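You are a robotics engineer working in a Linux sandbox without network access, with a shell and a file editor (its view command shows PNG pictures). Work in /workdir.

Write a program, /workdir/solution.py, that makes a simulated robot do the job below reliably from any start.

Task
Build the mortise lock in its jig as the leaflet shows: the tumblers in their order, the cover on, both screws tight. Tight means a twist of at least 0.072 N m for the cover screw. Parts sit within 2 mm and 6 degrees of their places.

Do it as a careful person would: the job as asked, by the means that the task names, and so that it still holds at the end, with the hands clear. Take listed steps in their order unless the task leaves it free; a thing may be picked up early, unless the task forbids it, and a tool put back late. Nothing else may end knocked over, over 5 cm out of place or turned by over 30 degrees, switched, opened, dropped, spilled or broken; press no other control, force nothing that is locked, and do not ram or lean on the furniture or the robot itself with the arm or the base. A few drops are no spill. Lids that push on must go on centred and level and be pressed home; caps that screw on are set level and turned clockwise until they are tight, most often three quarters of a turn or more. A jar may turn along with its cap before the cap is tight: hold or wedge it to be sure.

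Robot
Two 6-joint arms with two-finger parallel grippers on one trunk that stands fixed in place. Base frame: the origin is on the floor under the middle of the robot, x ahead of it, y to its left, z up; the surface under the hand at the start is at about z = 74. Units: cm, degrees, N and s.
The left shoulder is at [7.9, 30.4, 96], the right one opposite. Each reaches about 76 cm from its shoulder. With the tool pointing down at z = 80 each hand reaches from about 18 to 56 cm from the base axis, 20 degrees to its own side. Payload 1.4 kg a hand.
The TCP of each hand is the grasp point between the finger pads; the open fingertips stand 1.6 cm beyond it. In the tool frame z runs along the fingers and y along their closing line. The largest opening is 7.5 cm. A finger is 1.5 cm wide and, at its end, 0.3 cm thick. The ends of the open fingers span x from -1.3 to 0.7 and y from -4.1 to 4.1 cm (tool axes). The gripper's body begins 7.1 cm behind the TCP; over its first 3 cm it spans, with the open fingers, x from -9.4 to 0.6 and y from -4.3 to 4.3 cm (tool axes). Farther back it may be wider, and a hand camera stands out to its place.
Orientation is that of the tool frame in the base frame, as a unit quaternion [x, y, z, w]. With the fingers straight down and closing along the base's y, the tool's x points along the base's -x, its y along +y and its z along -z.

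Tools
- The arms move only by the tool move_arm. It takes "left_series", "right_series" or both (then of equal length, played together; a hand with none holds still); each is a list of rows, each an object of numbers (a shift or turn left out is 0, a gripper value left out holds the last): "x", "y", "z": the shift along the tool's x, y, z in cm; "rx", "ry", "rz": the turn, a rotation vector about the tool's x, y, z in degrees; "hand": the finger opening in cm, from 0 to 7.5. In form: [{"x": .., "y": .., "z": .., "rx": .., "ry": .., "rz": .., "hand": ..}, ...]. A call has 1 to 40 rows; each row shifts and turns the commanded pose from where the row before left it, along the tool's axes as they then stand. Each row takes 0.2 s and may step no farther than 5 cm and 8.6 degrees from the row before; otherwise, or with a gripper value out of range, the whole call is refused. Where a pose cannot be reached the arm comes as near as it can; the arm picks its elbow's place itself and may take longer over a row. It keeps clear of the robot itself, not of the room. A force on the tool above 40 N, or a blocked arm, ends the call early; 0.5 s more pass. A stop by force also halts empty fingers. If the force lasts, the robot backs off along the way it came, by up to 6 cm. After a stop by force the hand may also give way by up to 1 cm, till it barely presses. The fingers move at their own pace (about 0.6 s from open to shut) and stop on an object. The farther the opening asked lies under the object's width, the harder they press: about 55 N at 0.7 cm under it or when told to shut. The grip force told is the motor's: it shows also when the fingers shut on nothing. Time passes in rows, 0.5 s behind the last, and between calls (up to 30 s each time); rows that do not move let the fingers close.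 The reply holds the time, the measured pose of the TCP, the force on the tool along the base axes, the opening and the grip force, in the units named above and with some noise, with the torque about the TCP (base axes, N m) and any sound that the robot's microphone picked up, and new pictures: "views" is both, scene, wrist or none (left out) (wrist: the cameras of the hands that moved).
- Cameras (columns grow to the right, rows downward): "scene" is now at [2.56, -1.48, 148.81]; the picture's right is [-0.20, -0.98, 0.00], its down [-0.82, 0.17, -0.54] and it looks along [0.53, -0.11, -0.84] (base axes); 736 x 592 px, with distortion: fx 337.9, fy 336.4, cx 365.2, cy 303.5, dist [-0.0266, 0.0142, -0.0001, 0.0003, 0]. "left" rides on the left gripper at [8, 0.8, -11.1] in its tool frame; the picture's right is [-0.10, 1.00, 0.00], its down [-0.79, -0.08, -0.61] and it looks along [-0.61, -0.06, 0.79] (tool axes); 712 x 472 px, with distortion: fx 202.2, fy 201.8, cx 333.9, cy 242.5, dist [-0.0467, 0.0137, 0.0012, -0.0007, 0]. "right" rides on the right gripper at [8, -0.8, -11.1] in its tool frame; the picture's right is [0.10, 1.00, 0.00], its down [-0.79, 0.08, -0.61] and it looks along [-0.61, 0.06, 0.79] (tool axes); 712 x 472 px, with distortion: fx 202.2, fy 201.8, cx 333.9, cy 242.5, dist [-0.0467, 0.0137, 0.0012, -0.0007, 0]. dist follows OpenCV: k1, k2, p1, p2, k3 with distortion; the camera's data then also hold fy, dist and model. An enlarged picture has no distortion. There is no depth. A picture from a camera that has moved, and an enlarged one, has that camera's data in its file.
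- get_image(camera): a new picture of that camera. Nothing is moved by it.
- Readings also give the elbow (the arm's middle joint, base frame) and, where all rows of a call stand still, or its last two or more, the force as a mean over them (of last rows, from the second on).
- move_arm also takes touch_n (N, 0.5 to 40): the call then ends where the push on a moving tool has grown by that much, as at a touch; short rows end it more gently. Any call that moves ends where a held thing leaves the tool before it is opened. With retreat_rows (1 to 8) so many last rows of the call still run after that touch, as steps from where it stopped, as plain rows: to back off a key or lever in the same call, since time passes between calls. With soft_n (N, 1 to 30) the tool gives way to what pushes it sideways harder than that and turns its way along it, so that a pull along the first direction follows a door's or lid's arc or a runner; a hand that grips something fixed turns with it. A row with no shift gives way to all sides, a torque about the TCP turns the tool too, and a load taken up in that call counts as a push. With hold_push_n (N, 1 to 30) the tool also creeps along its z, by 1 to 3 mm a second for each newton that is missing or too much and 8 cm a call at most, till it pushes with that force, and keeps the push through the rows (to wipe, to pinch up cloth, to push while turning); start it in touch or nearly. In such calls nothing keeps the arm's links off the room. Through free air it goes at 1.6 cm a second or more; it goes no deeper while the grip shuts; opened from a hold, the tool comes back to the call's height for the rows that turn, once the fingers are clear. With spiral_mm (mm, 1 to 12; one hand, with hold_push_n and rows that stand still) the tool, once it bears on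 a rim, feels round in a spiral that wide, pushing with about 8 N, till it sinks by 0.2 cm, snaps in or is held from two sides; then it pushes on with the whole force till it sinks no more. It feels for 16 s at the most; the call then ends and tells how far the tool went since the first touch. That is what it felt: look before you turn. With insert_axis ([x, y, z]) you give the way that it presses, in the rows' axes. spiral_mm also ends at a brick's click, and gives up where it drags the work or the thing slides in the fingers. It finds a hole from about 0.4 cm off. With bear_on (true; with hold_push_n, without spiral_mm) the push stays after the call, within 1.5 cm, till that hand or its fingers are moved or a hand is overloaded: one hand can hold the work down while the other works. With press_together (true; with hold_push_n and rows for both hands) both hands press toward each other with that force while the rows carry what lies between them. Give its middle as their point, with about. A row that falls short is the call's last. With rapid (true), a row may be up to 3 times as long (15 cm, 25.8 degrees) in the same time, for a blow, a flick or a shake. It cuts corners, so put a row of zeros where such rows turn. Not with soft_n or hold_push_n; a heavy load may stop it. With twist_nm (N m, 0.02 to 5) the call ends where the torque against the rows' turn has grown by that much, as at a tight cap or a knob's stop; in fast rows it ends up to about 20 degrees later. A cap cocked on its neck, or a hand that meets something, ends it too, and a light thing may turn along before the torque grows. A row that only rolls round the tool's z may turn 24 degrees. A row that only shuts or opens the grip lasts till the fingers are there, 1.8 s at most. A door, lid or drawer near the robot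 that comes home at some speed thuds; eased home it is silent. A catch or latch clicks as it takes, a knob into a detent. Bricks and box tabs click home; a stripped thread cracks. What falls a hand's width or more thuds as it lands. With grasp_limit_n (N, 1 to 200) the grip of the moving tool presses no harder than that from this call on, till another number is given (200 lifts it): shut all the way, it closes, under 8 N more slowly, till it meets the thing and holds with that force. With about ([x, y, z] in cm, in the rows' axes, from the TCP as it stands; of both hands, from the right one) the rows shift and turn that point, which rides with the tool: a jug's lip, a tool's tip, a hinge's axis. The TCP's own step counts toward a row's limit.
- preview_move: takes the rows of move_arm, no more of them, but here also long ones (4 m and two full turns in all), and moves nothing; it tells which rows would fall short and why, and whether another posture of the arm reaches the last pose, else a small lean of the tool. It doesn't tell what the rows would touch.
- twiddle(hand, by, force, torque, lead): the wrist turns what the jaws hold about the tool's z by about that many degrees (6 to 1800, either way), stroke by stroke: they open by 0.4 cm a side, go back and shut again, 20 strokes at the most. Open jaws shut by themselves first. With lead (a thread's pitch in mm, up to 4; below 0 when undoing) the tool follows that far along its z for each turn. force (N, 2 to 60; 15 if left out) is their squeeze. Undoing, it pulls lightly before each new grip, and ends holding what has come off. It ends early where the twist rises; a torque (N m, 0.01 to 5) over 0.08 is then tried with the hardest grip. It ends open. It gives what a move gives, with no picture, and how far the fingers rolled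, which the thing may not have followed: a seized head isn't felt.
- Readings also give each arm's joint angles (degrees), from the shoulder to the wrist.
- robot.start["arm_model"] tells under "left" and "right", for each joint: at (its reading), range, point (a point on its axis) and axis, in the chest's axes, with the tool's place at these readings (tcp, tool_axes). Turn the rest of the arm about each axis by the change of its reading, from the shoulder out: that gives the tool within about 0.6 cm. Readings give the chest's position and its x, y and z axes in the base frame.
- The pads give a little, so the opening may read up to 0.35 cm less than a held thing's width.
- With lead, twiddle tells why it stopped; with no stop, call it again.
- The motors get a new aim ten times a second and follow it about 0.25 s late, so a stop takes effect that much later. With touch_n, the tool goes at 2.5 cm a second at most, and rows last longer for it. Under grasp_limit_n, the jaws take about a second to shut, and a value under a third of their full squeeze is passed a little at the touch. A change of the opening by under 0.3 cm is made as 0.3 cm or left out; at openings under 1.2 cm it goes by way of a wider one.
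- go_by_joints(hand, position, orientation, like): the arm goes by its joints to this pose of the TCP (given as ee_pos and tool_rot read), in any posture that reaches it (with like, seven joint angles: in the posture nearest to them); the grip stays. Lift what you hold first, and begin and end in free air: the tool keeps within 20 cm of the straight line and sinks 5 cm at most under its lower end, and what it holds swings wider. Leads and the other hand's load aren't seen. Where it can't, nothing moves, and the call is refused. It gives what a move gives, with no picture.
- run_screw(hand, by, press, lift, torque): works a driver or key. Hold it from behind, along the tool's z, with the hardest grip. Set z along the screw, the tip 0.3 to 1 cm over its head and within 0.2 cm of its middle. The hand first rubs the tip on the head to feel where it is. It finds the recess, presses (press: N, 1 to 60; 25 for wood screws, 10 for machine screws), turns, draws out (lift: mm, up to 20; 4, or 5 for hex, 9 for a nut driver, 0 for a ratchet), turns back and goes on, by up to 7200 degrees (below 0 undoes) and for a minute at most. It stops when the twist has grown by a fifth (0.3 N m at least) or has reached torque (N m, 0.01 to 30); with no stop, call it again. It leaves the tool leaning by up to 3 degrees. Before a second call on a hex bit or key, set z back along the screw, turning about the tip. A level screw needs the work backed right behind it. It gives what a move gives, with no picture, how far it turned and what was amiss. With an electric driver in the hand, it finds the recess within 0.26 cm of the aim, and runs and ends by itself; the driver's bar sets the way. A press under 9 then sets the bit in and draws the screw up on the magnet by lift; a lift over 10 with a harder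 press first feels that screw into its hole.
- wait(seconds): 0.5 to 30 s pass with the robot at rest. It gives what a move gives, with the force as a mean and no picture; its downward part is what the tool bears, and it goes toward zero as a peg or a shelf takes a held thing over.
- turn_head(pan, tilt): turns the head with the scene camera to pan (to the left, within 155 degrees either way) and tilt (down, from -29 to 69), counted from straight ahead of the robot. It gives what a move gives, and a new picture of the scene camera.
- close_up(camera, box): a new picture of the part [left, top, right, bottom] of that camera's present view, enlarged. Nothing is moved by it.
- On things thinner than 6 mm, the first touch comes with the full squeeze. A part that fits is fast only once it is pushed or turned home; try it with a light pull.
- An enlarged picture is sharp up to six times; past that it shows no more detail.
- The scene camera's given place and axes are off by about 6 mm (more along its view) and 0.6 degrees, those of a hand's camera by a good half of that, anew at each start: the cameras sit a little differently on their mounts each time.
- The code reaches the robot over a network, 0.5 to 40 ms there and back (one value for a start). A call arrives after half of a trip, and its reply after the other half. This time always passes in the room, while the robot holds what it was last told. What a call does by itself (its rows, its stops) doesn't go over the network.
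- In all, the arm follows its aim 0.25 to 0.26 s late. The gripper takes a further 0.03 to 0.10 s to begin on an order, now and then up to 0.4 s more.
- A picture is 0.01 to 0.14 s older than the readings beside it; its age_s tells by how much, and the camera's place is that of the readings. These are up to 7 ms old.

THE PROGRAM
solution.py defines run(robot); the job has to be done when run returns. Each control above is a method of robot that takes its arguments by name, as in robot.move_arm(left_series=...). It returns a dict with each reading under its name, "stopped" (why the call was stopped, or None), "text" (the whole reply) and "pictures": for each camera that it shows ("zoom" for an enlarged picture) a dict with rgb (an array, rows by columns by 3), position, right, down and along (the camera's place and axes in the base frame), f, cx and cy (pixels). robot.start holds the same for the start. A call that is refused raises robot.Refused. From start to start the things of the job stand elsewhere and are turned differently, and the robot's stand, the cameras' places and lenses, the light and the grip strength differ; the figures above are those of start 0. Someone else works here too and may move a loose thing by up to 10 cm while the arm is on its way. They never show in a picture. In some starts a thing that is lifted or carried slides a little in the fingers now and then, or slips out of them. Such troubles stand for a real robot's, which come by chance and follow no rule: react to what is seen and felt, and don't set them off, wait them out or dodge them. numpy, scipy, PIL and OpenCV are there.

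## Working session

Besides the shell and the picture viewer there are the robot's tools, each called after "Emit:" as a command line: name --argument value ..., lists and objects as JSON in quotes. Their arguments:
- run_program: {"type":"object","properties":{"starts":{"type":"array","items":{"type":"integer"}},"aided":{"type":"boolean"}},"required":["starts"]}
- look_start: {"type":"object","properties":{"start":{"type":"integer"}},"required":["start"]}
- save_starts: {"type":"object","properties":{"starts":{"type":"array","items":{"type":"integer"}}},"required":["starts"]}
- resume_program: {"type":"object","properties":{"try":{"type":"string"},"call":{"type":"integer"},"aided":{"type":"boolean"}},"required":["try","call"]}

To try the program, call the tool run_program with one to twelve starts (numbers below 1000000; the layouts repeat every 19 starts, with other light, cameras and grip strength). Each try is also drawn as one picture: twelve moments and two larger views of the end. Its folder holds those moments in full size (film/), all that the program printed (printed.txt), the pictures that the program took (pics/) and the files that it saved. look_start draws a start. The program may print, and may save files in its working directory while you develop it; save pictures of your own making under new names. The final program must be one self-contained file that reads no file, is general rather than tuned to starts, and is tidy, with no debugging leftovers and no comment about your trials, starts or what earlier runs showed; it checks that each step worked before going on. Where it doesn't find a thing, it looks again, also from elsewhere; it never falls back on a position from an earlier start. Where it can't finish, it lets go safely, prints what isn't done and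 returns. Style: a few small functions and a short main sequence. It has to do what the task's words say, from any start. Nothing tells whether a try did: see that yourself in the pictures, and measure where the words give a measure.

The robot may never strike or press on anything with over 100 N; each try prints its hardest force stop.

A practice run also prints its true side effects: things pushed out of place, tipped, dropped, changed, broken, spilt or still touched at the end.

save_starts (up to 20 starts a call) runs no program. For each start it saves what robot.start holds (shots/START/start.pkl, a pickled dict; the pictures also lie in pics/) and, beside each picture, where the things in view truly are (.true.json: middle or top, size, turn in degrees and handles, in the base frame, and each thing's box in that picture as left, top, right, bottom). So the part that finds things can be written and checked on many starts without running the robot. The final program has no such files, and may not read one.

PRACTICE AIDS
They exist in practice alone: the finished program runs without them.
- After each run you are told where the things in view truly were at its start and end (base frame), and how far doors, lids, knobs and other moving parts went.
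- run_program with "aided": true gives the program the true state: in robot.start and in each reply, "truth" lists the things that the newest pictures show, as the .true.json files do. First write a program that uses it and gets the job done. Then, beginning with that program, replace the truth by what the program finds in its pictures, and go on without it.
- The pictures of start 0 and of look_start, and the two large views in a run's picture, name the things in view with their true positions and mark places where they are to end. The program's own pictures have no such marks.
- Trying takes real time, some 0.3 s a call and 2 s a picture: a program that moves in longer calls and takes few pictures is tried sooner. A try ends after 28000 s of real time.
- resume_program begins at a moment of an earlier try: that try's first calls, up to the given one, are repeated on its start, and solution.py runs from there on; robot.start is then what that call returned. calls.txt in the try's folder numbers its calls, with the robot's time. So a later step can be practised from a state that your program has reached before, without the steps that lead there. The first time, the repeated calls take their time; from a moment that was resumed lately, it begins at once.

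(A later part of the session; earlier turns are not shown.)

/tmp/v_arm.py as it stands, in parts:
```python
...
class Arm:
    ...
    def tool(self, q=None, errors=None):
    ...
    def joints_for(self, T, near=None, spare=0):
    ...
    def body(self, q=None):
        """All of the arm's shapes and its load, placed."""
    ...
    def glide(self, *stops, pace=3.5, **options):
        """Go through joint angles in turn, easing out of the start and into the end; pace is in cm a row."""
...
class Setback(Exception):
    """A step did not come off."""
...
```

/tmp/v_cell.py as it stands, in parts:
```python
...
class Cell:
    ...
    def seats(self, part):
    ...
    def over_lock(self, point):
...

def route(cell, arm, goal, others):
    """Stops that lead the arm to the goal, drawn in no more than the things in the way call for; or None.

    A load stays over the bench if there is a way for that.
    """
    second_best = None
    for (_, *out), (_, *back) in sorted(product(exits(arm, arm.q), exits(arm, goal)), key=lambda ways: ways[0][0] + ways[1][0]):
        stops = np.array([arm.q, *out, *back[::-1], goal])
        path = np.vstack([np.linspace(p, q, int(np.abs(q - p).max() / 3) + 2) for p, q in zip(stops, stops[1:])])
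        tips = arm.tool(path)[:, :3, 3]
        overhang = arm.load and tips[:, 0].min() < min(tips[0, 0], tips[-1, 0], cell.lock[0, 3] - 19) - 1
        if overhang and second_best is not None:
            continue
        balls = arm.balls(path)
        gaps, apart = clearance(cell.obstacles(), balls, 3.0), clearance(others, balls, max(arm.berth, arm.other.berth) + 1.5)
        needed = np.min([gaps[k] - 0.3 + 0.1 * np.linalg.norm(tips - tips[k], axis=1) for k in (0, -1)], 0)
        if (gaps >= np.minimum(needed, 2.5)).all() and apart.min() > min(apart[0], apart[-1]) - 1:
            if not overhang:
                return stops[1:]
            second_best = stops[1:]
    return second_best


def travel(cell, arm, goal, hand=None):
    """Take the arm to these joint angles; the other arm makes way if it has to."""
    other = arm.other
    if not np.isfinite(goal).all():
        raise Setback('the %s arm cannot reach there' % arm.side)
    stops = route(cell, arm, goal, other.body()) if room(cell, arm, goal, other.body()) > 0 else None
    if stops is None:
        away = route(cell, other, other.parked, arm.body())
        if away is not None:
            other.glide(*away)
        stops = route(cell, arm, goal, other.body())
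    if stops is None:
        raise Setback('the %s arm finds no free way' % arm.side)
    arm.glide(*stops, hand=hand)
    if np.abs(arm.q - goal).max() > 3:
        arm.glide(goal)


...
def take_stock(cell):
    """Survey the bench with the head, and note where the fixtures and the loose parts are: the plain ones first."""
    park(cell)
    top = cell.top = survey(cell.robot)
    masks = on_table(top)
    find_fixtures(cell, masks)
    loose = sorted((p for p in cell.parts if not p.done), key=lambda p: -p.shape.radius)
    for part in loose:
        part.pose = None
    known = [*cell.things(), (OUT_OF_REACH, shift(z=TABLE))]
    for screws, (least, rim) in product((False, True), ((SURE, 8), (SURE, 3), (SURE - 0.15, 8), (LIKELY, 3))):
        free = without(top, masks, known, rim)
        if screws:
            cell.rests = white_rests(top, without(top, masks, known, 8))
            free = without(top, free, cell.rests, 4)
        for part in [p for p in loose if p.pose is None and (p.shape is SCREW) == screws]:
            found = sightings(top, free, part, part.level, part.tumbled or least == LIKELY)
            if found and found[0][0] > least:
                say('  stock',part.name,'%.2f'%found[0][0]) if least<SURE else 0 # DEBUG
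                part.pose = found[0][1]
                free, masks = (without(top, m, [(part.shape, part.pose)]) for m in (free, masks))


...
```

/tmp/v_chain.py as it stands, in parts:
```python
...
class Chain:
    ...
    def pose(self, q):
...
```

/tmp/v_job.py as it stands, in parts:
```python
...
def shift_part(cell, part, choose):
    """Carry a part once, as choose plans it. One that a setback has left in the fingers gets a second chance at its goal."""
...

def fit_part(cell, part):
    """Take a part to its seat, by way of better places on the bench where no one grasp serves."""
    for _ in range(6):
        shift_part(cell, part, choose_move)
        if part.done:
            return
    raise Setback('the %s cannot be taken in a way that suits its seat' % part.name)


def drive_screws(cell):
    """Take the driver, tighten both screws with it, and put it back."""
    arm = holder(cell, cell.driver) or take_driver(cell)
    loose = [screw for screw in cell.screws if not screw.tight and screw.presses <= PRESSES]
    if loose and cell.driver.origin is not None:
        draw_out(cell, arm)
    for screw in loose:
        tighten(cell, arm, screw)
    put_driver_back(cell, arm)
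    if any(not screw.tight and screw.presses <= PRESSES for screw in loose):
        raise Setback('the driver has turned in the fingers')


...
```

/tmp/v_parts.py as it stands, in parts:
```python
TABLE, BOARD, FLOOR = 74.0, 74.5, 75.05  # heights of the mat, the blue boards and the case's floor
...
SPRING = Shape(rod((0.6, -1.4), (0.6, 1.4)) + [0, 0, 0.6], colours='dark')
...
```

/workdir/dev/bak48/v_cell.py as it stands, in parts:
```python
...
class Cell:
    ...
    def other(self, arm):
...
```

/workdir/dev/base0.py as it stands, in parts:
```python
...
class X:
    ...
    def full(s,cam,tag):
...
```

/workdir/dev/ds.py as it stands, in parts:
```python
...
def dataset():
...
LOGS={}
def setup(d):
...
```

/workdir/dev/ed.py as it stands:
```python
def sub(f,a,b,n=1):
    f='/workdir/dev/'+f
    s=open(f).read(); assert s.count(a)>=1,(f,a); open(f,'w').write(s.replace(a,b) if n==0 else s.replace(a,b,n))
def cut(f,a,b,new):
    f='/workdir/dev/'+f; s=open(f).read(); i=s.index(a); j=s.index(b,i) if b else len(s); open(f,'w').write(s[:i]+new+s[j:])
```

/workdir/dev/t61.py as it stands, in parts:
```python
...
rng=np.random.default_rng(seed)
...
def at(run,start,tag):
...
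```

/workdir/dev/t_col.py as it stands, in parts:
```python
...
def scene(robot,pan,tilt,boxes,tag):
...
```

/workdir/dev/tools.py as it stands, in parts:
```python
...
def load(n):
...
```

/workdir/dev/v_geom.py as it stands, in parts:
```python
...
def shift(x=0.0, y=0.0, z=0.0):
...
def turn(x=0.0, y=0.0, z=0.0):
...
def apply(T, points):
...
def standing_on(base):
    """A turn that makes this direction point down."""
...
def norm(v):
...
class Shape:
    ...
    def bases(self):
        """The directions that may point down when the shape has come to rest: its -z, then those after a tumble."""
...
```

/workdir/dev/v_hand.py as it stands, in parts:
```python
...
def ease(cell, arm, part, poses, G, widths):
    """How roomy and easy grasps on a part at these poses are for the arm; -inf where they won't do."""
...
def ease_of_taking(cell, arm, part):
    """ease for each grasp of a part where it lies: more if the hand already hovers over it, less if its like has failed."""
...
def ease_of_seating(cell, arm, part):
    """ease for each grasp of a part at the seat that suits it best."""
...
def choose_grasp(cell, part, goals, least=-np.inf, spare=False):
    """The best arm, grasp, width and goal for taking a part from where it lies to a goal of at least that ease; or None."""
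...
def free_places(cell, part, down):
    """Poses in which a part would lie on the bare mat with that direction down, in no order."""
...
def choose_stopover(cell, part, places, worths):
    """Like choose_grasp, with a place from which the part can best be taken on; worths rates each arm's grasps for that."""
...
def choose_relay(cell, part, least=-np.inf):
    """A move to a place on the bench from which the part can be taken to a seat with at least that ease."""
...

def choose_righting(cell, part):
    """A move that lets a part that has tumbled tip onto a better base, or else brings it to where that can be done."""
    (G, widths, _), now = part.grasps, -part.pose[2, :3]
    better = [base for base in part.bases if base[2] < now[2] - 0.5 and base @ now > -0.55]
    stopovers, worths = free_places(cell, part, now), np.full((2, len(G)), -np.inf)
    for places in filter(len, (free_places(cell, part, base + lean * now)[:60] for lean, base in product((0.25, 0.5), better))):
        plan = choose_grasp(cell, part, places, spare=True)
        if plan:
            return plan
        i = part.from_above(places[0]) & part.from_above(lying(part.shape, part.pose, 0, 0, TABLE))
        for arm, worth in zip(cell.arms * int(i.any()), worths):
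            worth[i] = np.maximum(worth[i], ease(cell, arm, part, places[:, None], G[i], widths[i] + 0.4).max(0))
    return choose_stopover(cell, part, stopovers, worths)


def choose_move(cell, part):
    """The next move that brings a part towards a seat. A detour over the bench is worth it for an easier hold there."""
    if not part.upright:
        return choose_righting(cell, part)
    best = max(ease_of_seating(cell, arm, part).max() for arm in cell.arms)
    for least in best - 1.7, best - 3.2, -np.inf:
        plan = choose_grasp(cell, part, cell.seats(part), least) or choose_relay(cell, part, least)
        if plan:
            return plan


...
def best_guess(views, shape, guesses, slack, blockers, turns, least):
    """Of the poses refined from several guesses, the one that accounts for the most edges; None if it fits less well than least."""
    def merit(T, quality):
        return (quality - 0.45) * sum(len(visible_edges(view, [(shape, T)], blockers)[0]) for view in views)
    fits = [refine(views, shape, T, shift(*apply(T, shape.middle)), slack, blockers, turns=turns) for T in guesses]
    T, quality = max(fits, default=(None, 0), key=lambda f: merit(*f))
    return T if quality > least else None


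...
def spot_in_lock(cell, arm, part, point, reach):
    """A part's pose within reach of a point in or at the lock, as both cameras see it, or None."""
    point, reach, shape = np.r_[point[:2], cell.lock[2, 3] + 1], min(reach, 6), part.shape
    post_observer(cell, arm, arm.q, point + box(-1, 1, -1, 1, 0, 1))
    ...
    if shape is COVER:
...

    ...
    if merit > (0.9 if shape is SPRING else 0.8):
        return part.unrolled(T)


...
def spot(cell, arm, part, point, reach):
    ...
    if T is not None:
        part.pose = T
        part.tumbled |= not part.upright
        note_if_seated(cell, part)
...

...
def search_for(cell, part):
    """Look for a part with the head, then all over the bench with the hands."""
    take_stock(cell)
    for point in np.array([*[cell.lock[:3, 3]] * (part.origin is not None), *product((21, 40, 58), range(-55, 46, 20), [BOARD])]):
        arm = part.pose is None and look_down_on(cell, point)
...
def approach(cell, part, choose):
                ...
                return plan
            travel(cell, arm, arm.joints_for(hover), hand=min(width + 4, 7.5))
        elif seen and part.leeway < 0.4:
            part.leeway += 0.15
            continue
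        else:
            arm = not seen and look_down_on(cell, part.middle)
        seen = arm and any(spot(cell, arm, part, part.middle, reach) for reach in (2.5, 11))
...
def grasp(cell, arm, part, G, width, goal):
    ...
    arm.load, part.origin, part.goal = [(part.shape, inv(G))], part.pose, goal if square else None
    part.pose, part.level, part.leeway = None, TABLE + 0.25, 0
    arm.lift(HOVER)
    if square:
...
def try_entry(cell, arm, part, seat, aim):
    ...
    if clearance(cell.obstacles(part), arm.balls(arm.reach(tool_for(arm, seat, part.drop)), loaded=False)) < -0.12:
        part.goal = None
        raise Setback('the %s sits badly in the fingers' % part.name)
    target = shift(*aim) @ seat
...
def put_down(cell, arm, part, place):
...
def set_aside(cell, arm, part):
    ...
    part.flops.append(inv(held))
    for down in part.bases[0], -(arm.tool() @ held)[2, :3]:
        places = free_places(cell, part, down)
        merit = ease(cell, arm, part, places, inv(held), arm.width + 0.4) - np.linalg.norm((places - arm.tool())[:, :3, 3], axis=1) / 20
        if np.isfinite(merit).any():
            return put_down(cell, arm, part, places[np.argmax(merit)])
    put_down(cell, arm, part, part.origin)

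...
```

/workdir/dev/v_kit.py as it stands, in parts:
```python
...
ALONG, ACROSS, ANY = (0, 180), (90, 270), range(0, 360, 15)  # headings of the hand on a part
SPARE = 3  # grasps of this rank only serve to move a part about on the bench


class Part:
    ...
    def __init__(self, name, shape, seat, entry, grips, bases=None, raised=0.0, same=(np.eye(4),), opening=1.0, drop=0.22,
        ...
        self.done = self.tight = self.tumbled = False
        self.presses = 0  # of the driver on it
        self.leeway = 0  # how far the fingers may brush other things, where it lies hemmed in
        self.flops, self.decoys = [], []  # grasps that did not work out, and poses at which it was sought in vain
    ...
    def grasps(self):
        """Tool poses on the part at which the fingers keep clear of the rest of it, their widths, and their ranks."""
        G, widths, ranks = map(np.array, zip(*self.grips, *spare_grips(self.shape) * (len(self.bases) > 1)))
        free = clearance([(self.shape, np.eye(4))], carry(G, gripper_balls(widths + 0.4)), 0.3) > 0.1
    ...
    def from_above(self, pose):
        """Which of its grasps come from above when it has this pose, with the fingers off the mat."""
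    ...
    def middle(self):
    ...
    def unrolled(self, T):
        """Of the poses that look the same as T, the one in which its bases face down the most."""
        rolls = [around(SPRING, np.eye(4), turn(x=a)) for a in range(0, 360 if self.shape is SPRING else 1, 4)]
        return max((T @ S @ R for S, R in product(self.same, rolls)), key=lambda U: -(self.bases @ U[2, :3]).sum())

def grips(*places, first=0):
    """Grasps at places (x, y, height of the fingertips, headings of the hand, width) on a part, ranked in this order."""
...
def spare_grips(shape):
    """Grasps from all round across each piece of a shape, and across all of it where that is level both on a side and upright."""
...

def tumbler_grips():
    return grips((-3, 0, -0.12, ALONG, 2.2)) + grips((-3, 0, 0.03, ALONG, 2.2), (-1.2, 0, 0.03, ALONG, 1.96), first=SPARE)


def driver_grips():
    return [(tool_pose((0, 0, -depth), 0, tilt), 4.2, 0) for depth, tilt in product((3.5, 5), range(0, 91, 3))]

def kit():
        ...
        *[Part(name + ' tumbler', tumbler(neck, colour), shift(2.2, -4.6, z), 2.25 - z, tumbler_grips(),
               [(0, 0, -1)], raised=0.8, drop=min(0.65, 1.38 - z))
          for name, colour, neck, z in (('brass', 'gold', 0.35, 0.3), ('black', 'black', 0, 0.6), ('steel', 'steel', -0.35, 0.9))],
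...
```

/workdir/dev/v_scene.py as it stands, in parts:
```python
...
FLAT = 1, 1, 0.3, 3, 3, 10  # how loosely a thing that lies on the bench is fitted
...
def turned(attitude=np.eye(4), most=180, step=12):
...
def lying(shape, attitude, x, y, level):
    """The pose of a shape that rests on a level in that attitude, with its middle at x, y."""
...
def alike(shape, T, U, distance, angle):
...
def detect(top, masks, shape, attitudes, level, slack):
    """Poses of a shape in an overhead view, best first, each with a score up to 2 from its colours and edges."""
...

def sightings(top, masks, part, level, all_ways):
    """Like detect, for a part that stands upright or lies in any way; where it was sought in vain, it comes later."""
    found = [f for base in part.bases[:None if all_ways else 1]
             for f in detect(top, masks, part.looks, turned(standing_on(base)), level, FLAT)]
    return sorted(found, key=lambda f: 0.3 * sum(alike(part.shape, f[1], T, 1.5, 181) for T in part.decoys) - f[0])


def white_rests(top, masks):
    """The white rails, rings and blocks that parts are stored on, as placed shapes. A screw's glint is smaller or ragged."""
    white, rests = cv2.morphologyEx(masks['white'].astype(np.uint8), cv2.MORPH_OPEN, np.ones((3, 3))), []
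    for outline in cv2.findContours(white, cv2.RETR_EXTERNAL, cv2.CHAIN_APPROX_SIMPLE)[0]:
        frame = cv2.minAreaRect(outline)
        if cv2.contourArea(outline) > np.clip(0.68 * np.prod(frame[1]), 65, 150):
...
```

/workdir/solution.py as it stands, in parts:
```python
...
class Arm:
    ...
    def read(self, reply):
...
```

View /tmp/a.png

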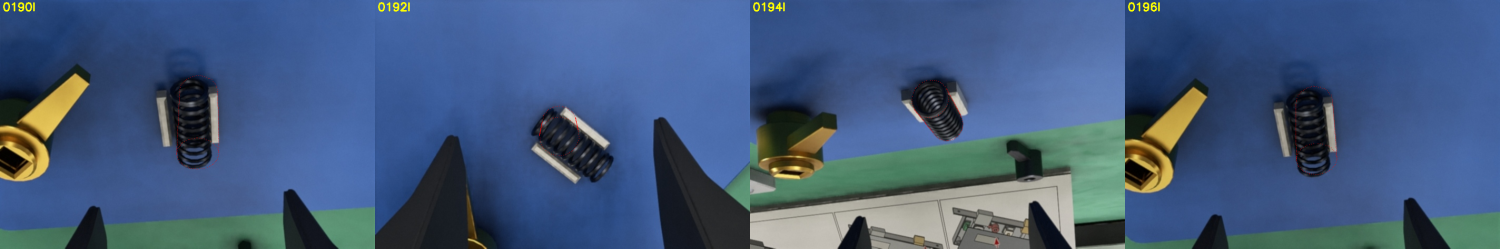

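```bash
cd /workdir/dev; cat > /tmp/e1.py <<'E'
from ed import *
# spring bias, tumbler flips only after a fall
cut('v_scene.py','def sightings(','def white_rests','''def sightings(top, masks, part, level, all_ways):
    """Like detect, for a part that stands upright or lies in any way; where it was sought in vain, it comes later.

    The spring scores low for its gaps, and seen from its end it looks as if it stood, so it has a start where it lies.
    """
    found = [(score + 0.25 * (part.shape is SPRING and k == 0), T)
             for k, base in enumerate(part.bases[:None if all_ways and (part.tumbled or not part.raised) else 1])
             for score, T in detect(top, masks, part.looks, turned(standing_on(base)), level, FLAT)]
    return sorted(found, key=lambda f: 0.3 * sum(alike(part.shape, f[1], T, 1.5, 181) for T in part.decoys) - f[0])


''')
# routes
sub('v_cell.py','def route(cell, arm, goal, others):','def route(cell, arm, goal, others, margin=2.5):')
sub('v_cell.py','np.minimum(needed, 2.5)','np.minimum(needed, margin)')
cut('v_cell.py','    if stops is None:\n        away','    if stops is None:\n        raise','''    if stops is None:
        away = any_route(cell, other, other.parked)
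        if away is not None:
            other.glide(*away)
        stops = any_route(cell, arm, goal)
''')
sub('v_cell.py','def travel(','''def any_route(cell, arm, goal):
    """Like route, with less and less of a margin."""
    ways = (route(cell, arm, goal, arm.other.body(), margin) for margin in (2.5, 1.5, 0.7))
    return next((stops for stops in ways if stops is not None), None)


def travel(''')
sub('v_hand.py',"""            travel(cell, arm, arm.joints_for(hover), hand=min(width + 4, 7.5))
""","""            try:
                travel(cell, arm, arm.joints_for(hover), hand=min(width + 4, 7.5))
            except Setback:
                part.flops.append(G)
                raise
""")
# set aside
sub('v_hand.py',"""    for down in part.bases[0], -(arm.tool() @ held)[2, :3]:
        places = free_places(cell, part, down)
        merit = ease(cell, arm, part, places, inv(held), arm.width + 0.4) - np.linalg.norm((places - arm.tool())[:, :3, 3], axis=1) / 20
        if np.isfinite(merit).any():
            return put_down(cell, arm, part, places[np.argmax(merit)])
""","""    for height, down in product((0, 1.5), (part.bases[0], -(arm.tool() @ held)[2, :3])):
        places = free_places(cell, part, down)
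        merit = ease(cell, arm, part, shift(z=height) @ places, inv(held), arm.width + 0.4)
        if np.isfinite(merit).any():
            return put_down(cell, arm, part, places[np.argmax(merit - np.linalg.norm((places - arm.tool())[:, :3, 3], axis=1) / 20)])
""")
# search
sub('v_hand.py','''    """Look for a part with the head, then all over the bench with the hands."""''','''    """Look for a part with the head, then with the hands in the lock and all over the bench."""''')
sub('v_hand.py',"[*[cell.lock[:3, 3]] * (part.origin is not None), *product(","[*apply(cell.lock, [(0, -5.5, 0), (0, 5.5, 0)]), *product(")
# tumblers
cut('v_kit.py','def tumbler_grips','def driver_grips','''def tumbler_grips():
    spare = grips((-3, 0, 0.03, ALONG, 2.2), (-1.2, 0, 0.03, ALONG, 1.96), (-1.8, 0, 0.03, ACROSS, 5.2), first=SPARE)
    return grips((-3, 0, -0.12, ALONG, 2.2)) + spare + [(OVERTURNED @ G, width, rank) for G, width, rank in spare]


''')
sub('v_kit.py',"about on the bench\n","about on the bench\nOVERTURNED = shift(z=0.558) @ turn(x=180)  # a tumbler that lies on its other face\n")
sub('v_kit.py',"*spare_grips(self.shape) * (len(self.bases) > 1)","*spare_grips(self.shape) * (len(self.bases) > 1 and not self.raised)")
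sub('v_kit.py',"""               [(0, 0, -1)], raised=0.8, drop=min(0.65, 1.38 - z))""","""               [(0, 0, -1), (0, 0, 1)], raised=0.8, same=[np.eye(4)] + [OVERTURNED] * (neck == 0), drop=min(0.65, 1.38 - z))""")
sub('v_kit.py',"key=lambda U: -(self.bases @ U[2, :3]).sum())","key=lambda U: -(self.bases @ U[2, :3]).sum() - U[2, 2] * -0.01)")
sub('v_kit.py'," - U[2, 2] * -0.01)"," + 0.01 * U[2, 2])")
sub('v_kit.py',"        self.presses = 0  # of the driver on it\n","        self.jams = self.presses = 0  # how often it did not go in, and how often the driver was set on it\n")
cut('v_hand.py','def choose_righting','def choose_move','''def choose_righting(cell, part):
    """A move that lets a part that has tumbled tip onto a better base, or else brings it to where that can be done."""
    (G, widths, _), now = part.grasps, -part.pose[2, :3]
    downs = [base + lean * now for lean, base in product((0.25, 0.5), part.bases) if base[2] < now[2] - 0.5 and base @ now > -0.55]
    downs = downs or [apply(turn(z=side), (1, 0, lean)) for lean, side in product((-0.35, -0.18), range(0, 360, 90))]
    stopovers, worths = free_places(cell, part, now), np.full((2, len(G)), -np.inf)
    for places in filter(len, (free_places(cell, part, down)[:60] for down in downs)):
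        plan = choose_grasp(cell, part, places, spare=True)
        if plan:
            return plan
        i = part.from_above(places[0]) & part.from_above(lying(part.shape, part.pose, 0, 0, TABLE))
        for arm, worth in zip(cell.arms * int(i.any()), worths):
            worth[i] = np.maximum(worth[i], ease(cell, arm, part, places[:, None], G[i], widths[i] + 0.4).max(0))
    return choose_stopover(cell, part, stopovers, worths) or cell.over_lock(part.middle) and choose_grasp(cell, part, stopovers[:60], spare=True)


''')
sub('v_hand.py',"        return part.unrolled(T)\n","        return T\n")
sub('v_hand.py',"        part.pose = T\n        part.tumbled |=","        part.pose = part.unrolled(T)\n        part.tumbled |=")
sub('v_cell.py',"part.pose = found[0][1]","part.pose = part.unrolled(found[0][1])")
# jams
sub('v_hand.py',"""    part.goal = None
    raise Setback('the %s does not go in' % part.name)""","""    part.goal, part.jams = None, part.jams + 1
    raise Setback('the %s does not go in' % part.name)""")
sub('v_hand.py',"""        part.goal = None
        raise Setback('the %s sits badly""","""        part.goal, part.jams = None, part.jams + 1
        raise Setback('the %s sits badly""")
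cut('v_job.py','def fit_part(','def drive_screws','''def fit_part(cell, part):
    """Take a part to its seat, by way of better places on the bench where no one grasp serves.

    If it will not go in, the part before it may have shifted; that one is looked at again, and set right.
    """
    before = cell.parts[max(cell.parts.index(part) - 1, 0)]
    for _ in range(7):
        if part.jams > 1 and not any(arm.load for arm in cell.arms):
            part.jams, before.done = 0, False
        shift_part(cell, part if before.done else before, choose_move)
        if part.done:
            return
    raise Setback('the %s cannot be taken in a way that suits its seat' % part.name)


''')
E
PYTHONPATH=$PYTHONPATH:. python3 /tmp/e1.py; cat t61.py; cat t63.py | head -40
```

```text
from alld import *
import alld
alld.say=lambda *a: None
seed=int(sys.argv[2]) if len(sys.argv)>2 else 0
rng=np.random.default_rng(seed)
def tip(p):
    d=-p.pose[2,:3]; b=p.bases[np.argmax(p.bases@d)]; ax=np.cross(b,d); ang=np.degrees(np.arccos(np.clip(b@d/norm(b),-1,1)))
    A=p.pose@turn(*(ax/(norm(ax)+1e-9)*ang)); A[:3,3]=0
    return lying(p.shape,A,*p.middle[:2],TABLE)
def at(run,start,tag):
    L=logof(run,start); c,_,_=scene(L[tag]); c.top=scene([e for t,e in L.items() if t.endswith('top')][0])[2]; return c
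if __name__=='__main__':
 for i in list(range(8))[int(sys.argv[1])::2]:
    c=at(68,['134','141','144','151'][seed%4],kit()[i].name); p=c.parts[i]; line=p.name+':'; t0=time.time()
    for k,b in enumerate(p.bases):
        if not k: continue
        places=free_places(c,p,b); places=places[np.abs(places[:,1,3])<45]; p.pose=places[rng.integers(len(places))]; o=''
        for _ in range(8):
            up=p.upright; pl=choose_move(c,p)
            if not pl: o+='NONE'; break
            o+=pl[0].side[0]
            if c.over_lock(pl[3][:3,3]): break
            p.pose=pl[3]; p.pose=tip(p); o+=str(np.argmax(p.bases@-p.pose[2,:3]))
        else: o+='LOOP'
        line+=' %d>%s'%(k,o)
    print(line,'%.0fs'%(time.time()-t0),flush=True)
from t61 import *
def over(items,shape,T): return max(max(o.depth(apply(inv(U)@T,np.vstack([shape.skin,shape.inside]))),shape.depth(apply(inv(T)@U,o.skin))) for o,U in items)
def dropped(c,p,k):
    """a pose of least height near a random one"""
    seat=c.seats(p)[0]; items=c.things(but=p); items=[x for x in items if norm(x[1][:2,3]-c.lock[:2,3])<10]
    def rest(A,xy):
        lo,hi=c.lock[2,3]-.4,c.lock[2,3]+3
        for z in np.arange(hi,lo,-.3):
            if over(items,p.shape,lying(p.shape,A,*xy,z))>0: break
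        lo,hi=z,z+.3
        for _ in range(3):
            z=(lo+hi)/2
            if over(items,p.shape,lying(p.shape,A,*xy,z))>0: lo=z
            else: hi=z
        T=lying(p.shape,A,*xy,hi); return apply(T,p.shape.middle)[2],T
    A=turn(z=yaw_of(seat)+rng.normal(0,25 if k==0 else 90))@standing_on(p.bases[k]); xy=apply(seat,p.shape.middle)[:2]+rng.normal(0,1,2)
    h,T=rest(A,xy)
    for _ in range(8):
        A2=turn(*rng.normal(0,10,3))@A; xy2=xy+rng.normal(0,.2,2); h2,T2=rest(A2,xy2)
        if h2<h: h,T,A,xy=h2,T2,A2,xy2
    return T
if __name__=='__main__':
 for i in [0,1,2,3,4,5,6,7,8,9,10,12][int(sys.argv[1])::2]:
    c=at(68,['134','141','144','151'][seed%4],kit()[i].name); p=c.parts[i]; line=p.name+':'; t0=time.time()
    f='/tmp/drop%d_%d.pkl'%(i,seed)
    if not os.path.exists(f): pickle.dump([dropped(c,p,k) for k in [0,0,0,0]+list(rng.integers(0,len(p.bases),3))],open(f,'wb'))
    for T in pickle.load(open(f,'rb')):
        p.pose=p.unrolled(T); p.done=False; note_if_seated(c,p)
        if p.done: line+=' done'; continue
        pl=choose_move(c,p); n=sum(np.isfinite(ease_of_taking(c,a,p)).sum() for a in c.arms)
        line+=' %d/%d>%s'%(np.argmax(p.bases@-p.pose[2,:3]),n,'NONE' if not pl else pl[0].side[0]+'S'*int(c.over_lock(pl[3][:3,3])))
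    print(line,'%.0fs'%(time.time()-t0),flush=True)
```

```bash
cd /workdir/dev; cat > t70.py <<'E'
from t61 import *
from ds import dataset,setup
def tip(p):
    up=p.pose[2,2]>0; x=p.pose[:3,0] if abs(p.pose[2,0])<.8 else np.cross(p.pose[:3,1],[0,0,1 if up else -1]); A=turn(z=np.degrees(np.arctan2(x[1],x[0])))@(np.eye(4) if up else turn(x=180))
    return lying(p.shape,A,*p.middle[:2],TABLE+.28)
def play(c,p):
    o=''
    for _ in range(6):
        pl=choose_move(c,p)
        if not pl: return o+'NONE'
        o+=pl[0].side[0]+'(w%.1f t%.0f)'%(pl[2],np.degrees(np.arccos(pl[3][2,2])))
        if c.over_lock(pl[3][:3,3]): return o
        p.pose=pl[3]; p.pose=tip(p)
    return o+'LOOP'
if sys.argv[1]=='0':
    for s in '134','141':
        c=at(68,s,'brass tumbler'); p=c.parts[8]; places=free_places(c,p,p.bases[1]); places=places[np.abs(places[:,1,3])<45]
        for k in range(4):
            t0=time.time(); p.pose=shift(z=.28)@places[rng.integers(len(places))]; print('bench',p.middle.round(),play(c,p),'%.0fs'%(time.time()-t0),flush=True)
else:
    D=dataset(); top=at(68,'134','latch').top
    for k in 42,49,62,128,141,162,174,211:
        c,p,views,point,reach,true=setup(D[k]); c.top=scene([e for t,e in __import__('ds').LOGS[D[k]['s']].items() if t.endswith('top')][0])[2]
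        R=pickle.load(open('/tmp/rum/%d.pkl'%k,'rb'))[3]; p.pose=p.unrolled(max([r for r in R if r['e']<.4],key=lambda r:r['q'])['T']); t0=time.time()
        for p.leeway in 0,.3:
            if choose_move(c,p): break
        print(k,p.name,'t%.0f'%np.degrees(np.arccos(p.pose[2,2])),p.leeway,play(c,p),'%.0fs'%(time.time()-t0),flush=True)
E
./p2 t70.py
```

```text
bench [24. 45. 74.] l(w2.2 t80)l(w2.2 t0) 1s
bench [36. 39. 74.] l(w2.2 t71)l(w2.2 t0) 1s
bench [39. 33. 74.] l(w2.2 t80)NONE 5s
bench [45. 30. 74.] l(w2.2 t71)NONE 5s
bench [45. 39. 74.] l(w2.2 t71)l(w2.2 t0) 1s
bench [48. 30. 74.] l(w2.2 t71)NONE 5s
bench [57. 27. 74.] l(w2.2 t71)NONE 5s
bench [57. 39. 74.] l(w2.0 t80)l(w2.2 t0) 2s
42 brass tumbler t152 0.3 l(w2.2 t71)l(w2.2 t0) 9s
49 brass tumbler t171 0 l(w2.0 t80)l(w2.2 t0)l(w2.2 t0) 5s
62 black tumbler t1 0 r(w2.2 t0) 0s
128 black tumbler t25 0.3 r(w2.0 t0)r(w2.2 t0) 5s
141 steel tumbler t167 0 r(w2.2 t71)r(w2.2 t0) 1s
162 brass tumbler t117 0.3 r(w5.2 t117)r(w2.2 t71)r(w2.2 t0) 2s
174 black tumbler t16 0 r(w2.2 t0) 0s
211 black tumbler t57 0.3 r(w2.2 t0)r(w2.2 t0) 7s
```

```bash
cd /workdir/dev; sed -i "s/if not pl: return o+'NONE'/if not pl: return o+'NONE %s yaw %.0f %s'%(p.middle.round(),yaw_of(p.pose),[np.isfinite(ease_of_taking(c,a,p)).sum() for a in c.arms])/" t70.py; python3 t70.py 0 | grep NONE
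```

```text
bench [45. 30. 74.] l(w2.2 t71)NONE [39. 33. 74.] yaw -80 [np.int64(88), np.int64(0)] 5s
bench [57. 27. 74.] l(w2.2 t71)NONE [39. 33. 74.] yaw -80 [np.int64(88), np.int64(0)] 5s
bench [39. 33. 74.] l(w2.2 t80)NONE [57. 18. 74.] yaw -20 [np.int64(54), np.int64(0)] 5s
bench [48. 30. 74.] l(w2.2 t71)NONE [39. 33. 74.] yaw -80 [np.int64(88), np.int64(0)] 5s
```

```bash
cd /workdir/dev; cat > t71.py <<'E'
from t61 import *
c=at(68,'134','brass tumbler'); p=c.parts[8]; p.pose=lying(p.shape,turn(z=-80),39,33,TABLE+.28)
G,w,r=p.grasps; e=ease_of_taking(c,c.arms[0],p); i=np.isfinite(e); print(len(G),np.unique(r[i],return_counts=True),e[i].max())
pl=free_places(c,p,p.bases[0]); print(len(pl), p.from_above(pl[0])[i].sum())
es=np.array([ease_of_seating(c,a,p) for a in c.arms]); print(np.isfinite(es).sum(1),es.max(1))
th=ease(c,c.arms[0],p,pl[:100,None],G[i],w[i]+.4); print(np.isfinite(th).any(1).sum())
print(choose_relay(c,p) is None, choose_move(c,p) is None)
print(p.pose,p.upright)
E
python3 t71.py
```

```text
276 (array([0, 3, 4, 5]), array([28, 28, 21, 15])) 5.75
549 92
[7 7] [3.451 3.619]
83
False False
[[ 0.174  0.985  0.    39.313]
 [-0.985  0.174  0.    31.227]
 [ 0.     0.     1.    74.002]
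 [ 0.     0.     0.     1.   ]] True
```

```bash
cd /workdir/dev; cat > t71.py <<'E'
from t61 import *
for s in '134','141':
  for yaw in -80,-20:
    c=at(68,s,'brass tumbler'); p=c.parts[8]; p.pose=lying(p.shape,turn(z=yaw),*((39,33) if yaw<-50 else (57,18)),TABLE+.28)
    G,w,r=p.grasps; e=ease_of_taking(c,c.arms[0],p); i=np.isfinite(e); 
    pl=free_places(c,p,p.bases[0])
    es=np.array([ease_of_seating(c,a,p) for a in c.arms])
    th=ease(c,c.arms[0],p,pl[:400,None],G[i],w[i]+.4)
    print(s,yaw,i.sum(),len(pl),np.isfinite(es).sum(1),es.max(1),np.isfinite(th).any(1).sum(),choose_relay(c,p) is None, choose_move(c,p) is None, c.lock[:2,3])
E
python3 t71.py
```

```text
134 -80 92 549 [7 7] [3.451 3.619] 315 False False [41.207 -5.799]
134 -20 20 549 [7 7] [3.451 3.619] 185 False False [41.207 -5.799]
141 -80 88 488 [0 5] [ -inf 3.618] 282 True True [ 46.045 -14.991]
141 -20 54 488 [0 5] [ -inf 3.618] 282 True True [ 46.045 -14.991]
```

```bash
cd /workdir/dev; cat > /tmp/e1.py <<'E'
from ed import *
sub('v_hand.py',"""    for places in filter(len, (free_places(cell, part, down)[:60] for down in downs)):
""","""    choices = [places[np.abs(places[:, 1, 3] - cell.seats(part)[0, 1, 3]) < far][:60]
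               for places in (free_places(cell, part, down) for down in downs) for far in (25, np.inf)]
    for places in filter(len, choices[::2] + choices[1::2]):
""")
E
PYTHONPATH=$PYTHONPATH:. python3 /tmp/e1.py; ./p2 t70.py; ./p2 t61.py 1
```

```text
bench [24. 45. 74.] l(w2.2 t80)l(w2.2 t0) 2s
bench [36. 39. 74.] l(w2.2 t71)l(w2.2 t0) 1s
bench [39. 33. 74.] l(w2.2 t80)r(w5.2 t0)r(w2.2 t0) 2s
bench [45. 30. 74.] l(w2.2 t80)r(w5.2 t0)r(w2.2 t0) 2s
bench [45. 39. 74.] l(w2.2 t71)l(w2.2 t0) 1s
bench [48. 30. 74.] l(w2.2 t80)r(w5.2 t0)r(w2.2 t0) 2s
bench [57. 27. 74.] l(w2.2 t71)NONE [39. 33. 74.] yaw -80 [np.int64(88), np.int64(0)] 6s
bench [57. 39. 74.] l(w2.0 t80)r(w2.2 t0)r(w2.2 t0) 4s
42 brass tumbler t152 0.3 l(w2.2 t71)l(w2.2 t0) 11s
49 brass tumbler t171 0 l(w2.0 t80)l(w2.2 t0)l(w2.2 t0) 7s
62 black tumbler t1 0 r(w2.2 t0) 0s
128 black tumbler t25 0.3 r(w2.0 t0)r(w2.2 t0) 5s
141 steel tumbler t167 0 r(w2.2 t71)r(w2.2 t0) 1s
162 brass tumbler t117 0.3 r(w5.2 t117)r(w2.2 t71)r(w2.2 t0) 4s
174 black tumbler t16 0 r(w2.2 t0) 0s
211 black tumbler t57 0.3 r(w2.2 t0)r(w2.2 t0) 6s
cam: 1>l0r 2>l2l0r 3>l2l2l0r 4>r4r0r 5>l0r 6>NONE 28s
deadbolt: 1>l4l0l 2>l0l 3>l0l0l 4>l0l 12s
follower: 1>l6l0l 2>l0l 3>l0l 4>l2l0l 5>l3l0l 6>l0l 7>l0l 12s
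latch: 1>l2l2l0l0l 2>l2l0l0l 3>l3l0l 14s
motor: 1>l4l0r 2>r2r0r0r 3>l0r0r 4>l0l 5>l0r0r 15s
rocker: 1>l0r0r 2>l0r0r 3>l1r0r 4>l0r 16s
spring: 1>l0l 1s
switch: 1>l0l0r 2>l0l0r 3>l2l2l0l0r 4>l4l0l0r 5>l0l0r 24s
```

```bash
cd /workdir/dev; cat > /tmp/e1.py <<'E'
from ed import *
sub('v_hand.py',"    part.pose, part.level, part.leeway = None, TABLE + 0.25, 0\n","    part.pose, part.level, part.leeway, part.dip = None, TABLE + 0.25, 0, 0.25 if part.raised else part.dip\n")
E
PYTHONPATH=$PYTHONPATH:. python3 /tmp/e1.py; ./m x_log x_log2; cd ..; python3 -c "
import ast;ast.parse(open('solution.py').read())"; python3 -m pyflakes solution.py 2>&1 | head; mkdir -p dev/bak70; cp dev/v_*.py dev/bak70/; cat dev/seq.sh dev/dr.py
```

```text
python3.13: No module named pyflakes
#!/bin/bash
# seq.sh from to runs...
a=$1; b=$2; shift; shift
cd /workdir/runs
for d in $(ls -d $@); do [ -f $d/log.txt ] || continue; echo -n "$d: "; sed -n "/===== $a/,/===== $b/p" $d/log.txt | python3 -c "
import sys,re
out=[];q=''
for l in sys.stdin:
    m=re.search(r'refine \S+ q (\S+)',l)
    if m: q=m.group(1)
    m=re.search(r'seated (\w)\w+ +\[(.*)\]',l)
    if m:
        v=[float(x) for x in m.group(2).split()]
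        if abs(v[0])+abs(v[1])<4: out.append('%s(%.0f,%.0f,%.0f|%.0f,%.0f,%.0f)'%(m.group(1),*[100*x for x in v[:3]],*v[3:])+('q'+q[1:] if out and out[-1]=='/' else ''))
    m=re.search(r'grip (\S+)',l)
    if m and float(m.group(1))>0 and out: out.append('/')
    if 'Setback' in l: out.append('!')
print(' '.join(out)[:int('${W:-700}')])"; done
#!/usr/bin/env python3
import re,sys,glob,numpy as np
pat=sys.argv[1]; only=sys.argv[2] if len(sys.argv)>2 else ''; W=int(sys.argv[3]) if len(sys.argv)>3 else 260
for d in sorted(glob.glob('/workdir/runs/'+pat)):
    t=open(d+'/log.txt').read()
    for sec in t.split('===== ')[1:]:
        name=sec.split('\n')[0]
        if not re.search(only,name) or not re.search('DROP|Setback|Blocked',sec): continue
        out=[]; lastT=None; L=sec.split('\n'); c=[int(x) for x in re.findall(r'^\[(\d+) ',sec,re.M)]
        for i,l in enumerate(L):
            n=l[1:].split(' ')[0]
            if 'DROP' in l: out.append('D'+l.split('DROP ')[1][0]+'@'+n)
            m=re.search(r'spot .* (True|False)(.*)',l)
            if m and i+1<len(L):
                T=[(np.array(eval(a)),b,c_) for a,b,c_ in re.findall(r'(\[[^\]]*,[^\]]*\]) yaw (\S+) tilt (\S+)',L[i+1])]
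                lock='L' if any('rummaged' in x for x in L[max(0,i-8):i]) else 'b'
                if m[1]=='True' and T:
                    p=np.array(m[2].split('[')[1].split(']')[0].split(),float); k=np.argmin([np.linalg.norm(p-x[0]) for x in T]); e=np.linalg.norm(p-T[k][0]); s='%s%.1f'%(lock,e)
                else: k=0; s=lock+'-'
                if T and len(T)==1 and (lastT is None or np.abs(lastT-T[k][0]).max()>.5): s='(%s y%.0f t%s)'%(','.join('%.0f'%x for x in T[k][0]),float(T[k][1]),T[k][2])+s; lastT=T[k][0]
                out.append(s)
            if 'choose_move' in l and 'None' in l: out.append('n')
            if 'at grasp' in l: out.append('G')
            if 'noted True' in l: out.append('OK')
            m=re.search(r"(Setback|Blocked)\('(.*)'\)",l)
            if m and 'let fall' not in l: out.append('!'+''.join(w[0] for w in m[2].replace('the '+name,'').split()[:6])+('F' if 'FAILED' in l else ''))
        s=' '.join(out); s=re.sub(r'(\S+ )\1+',lambda m:'%sx%d '%(m[1].strip(),len(m[0])//len(m[1])),s)
        print(d[-3:],name[:8],'%d-%d'%(c[0],c[-1]),s[:W])
```

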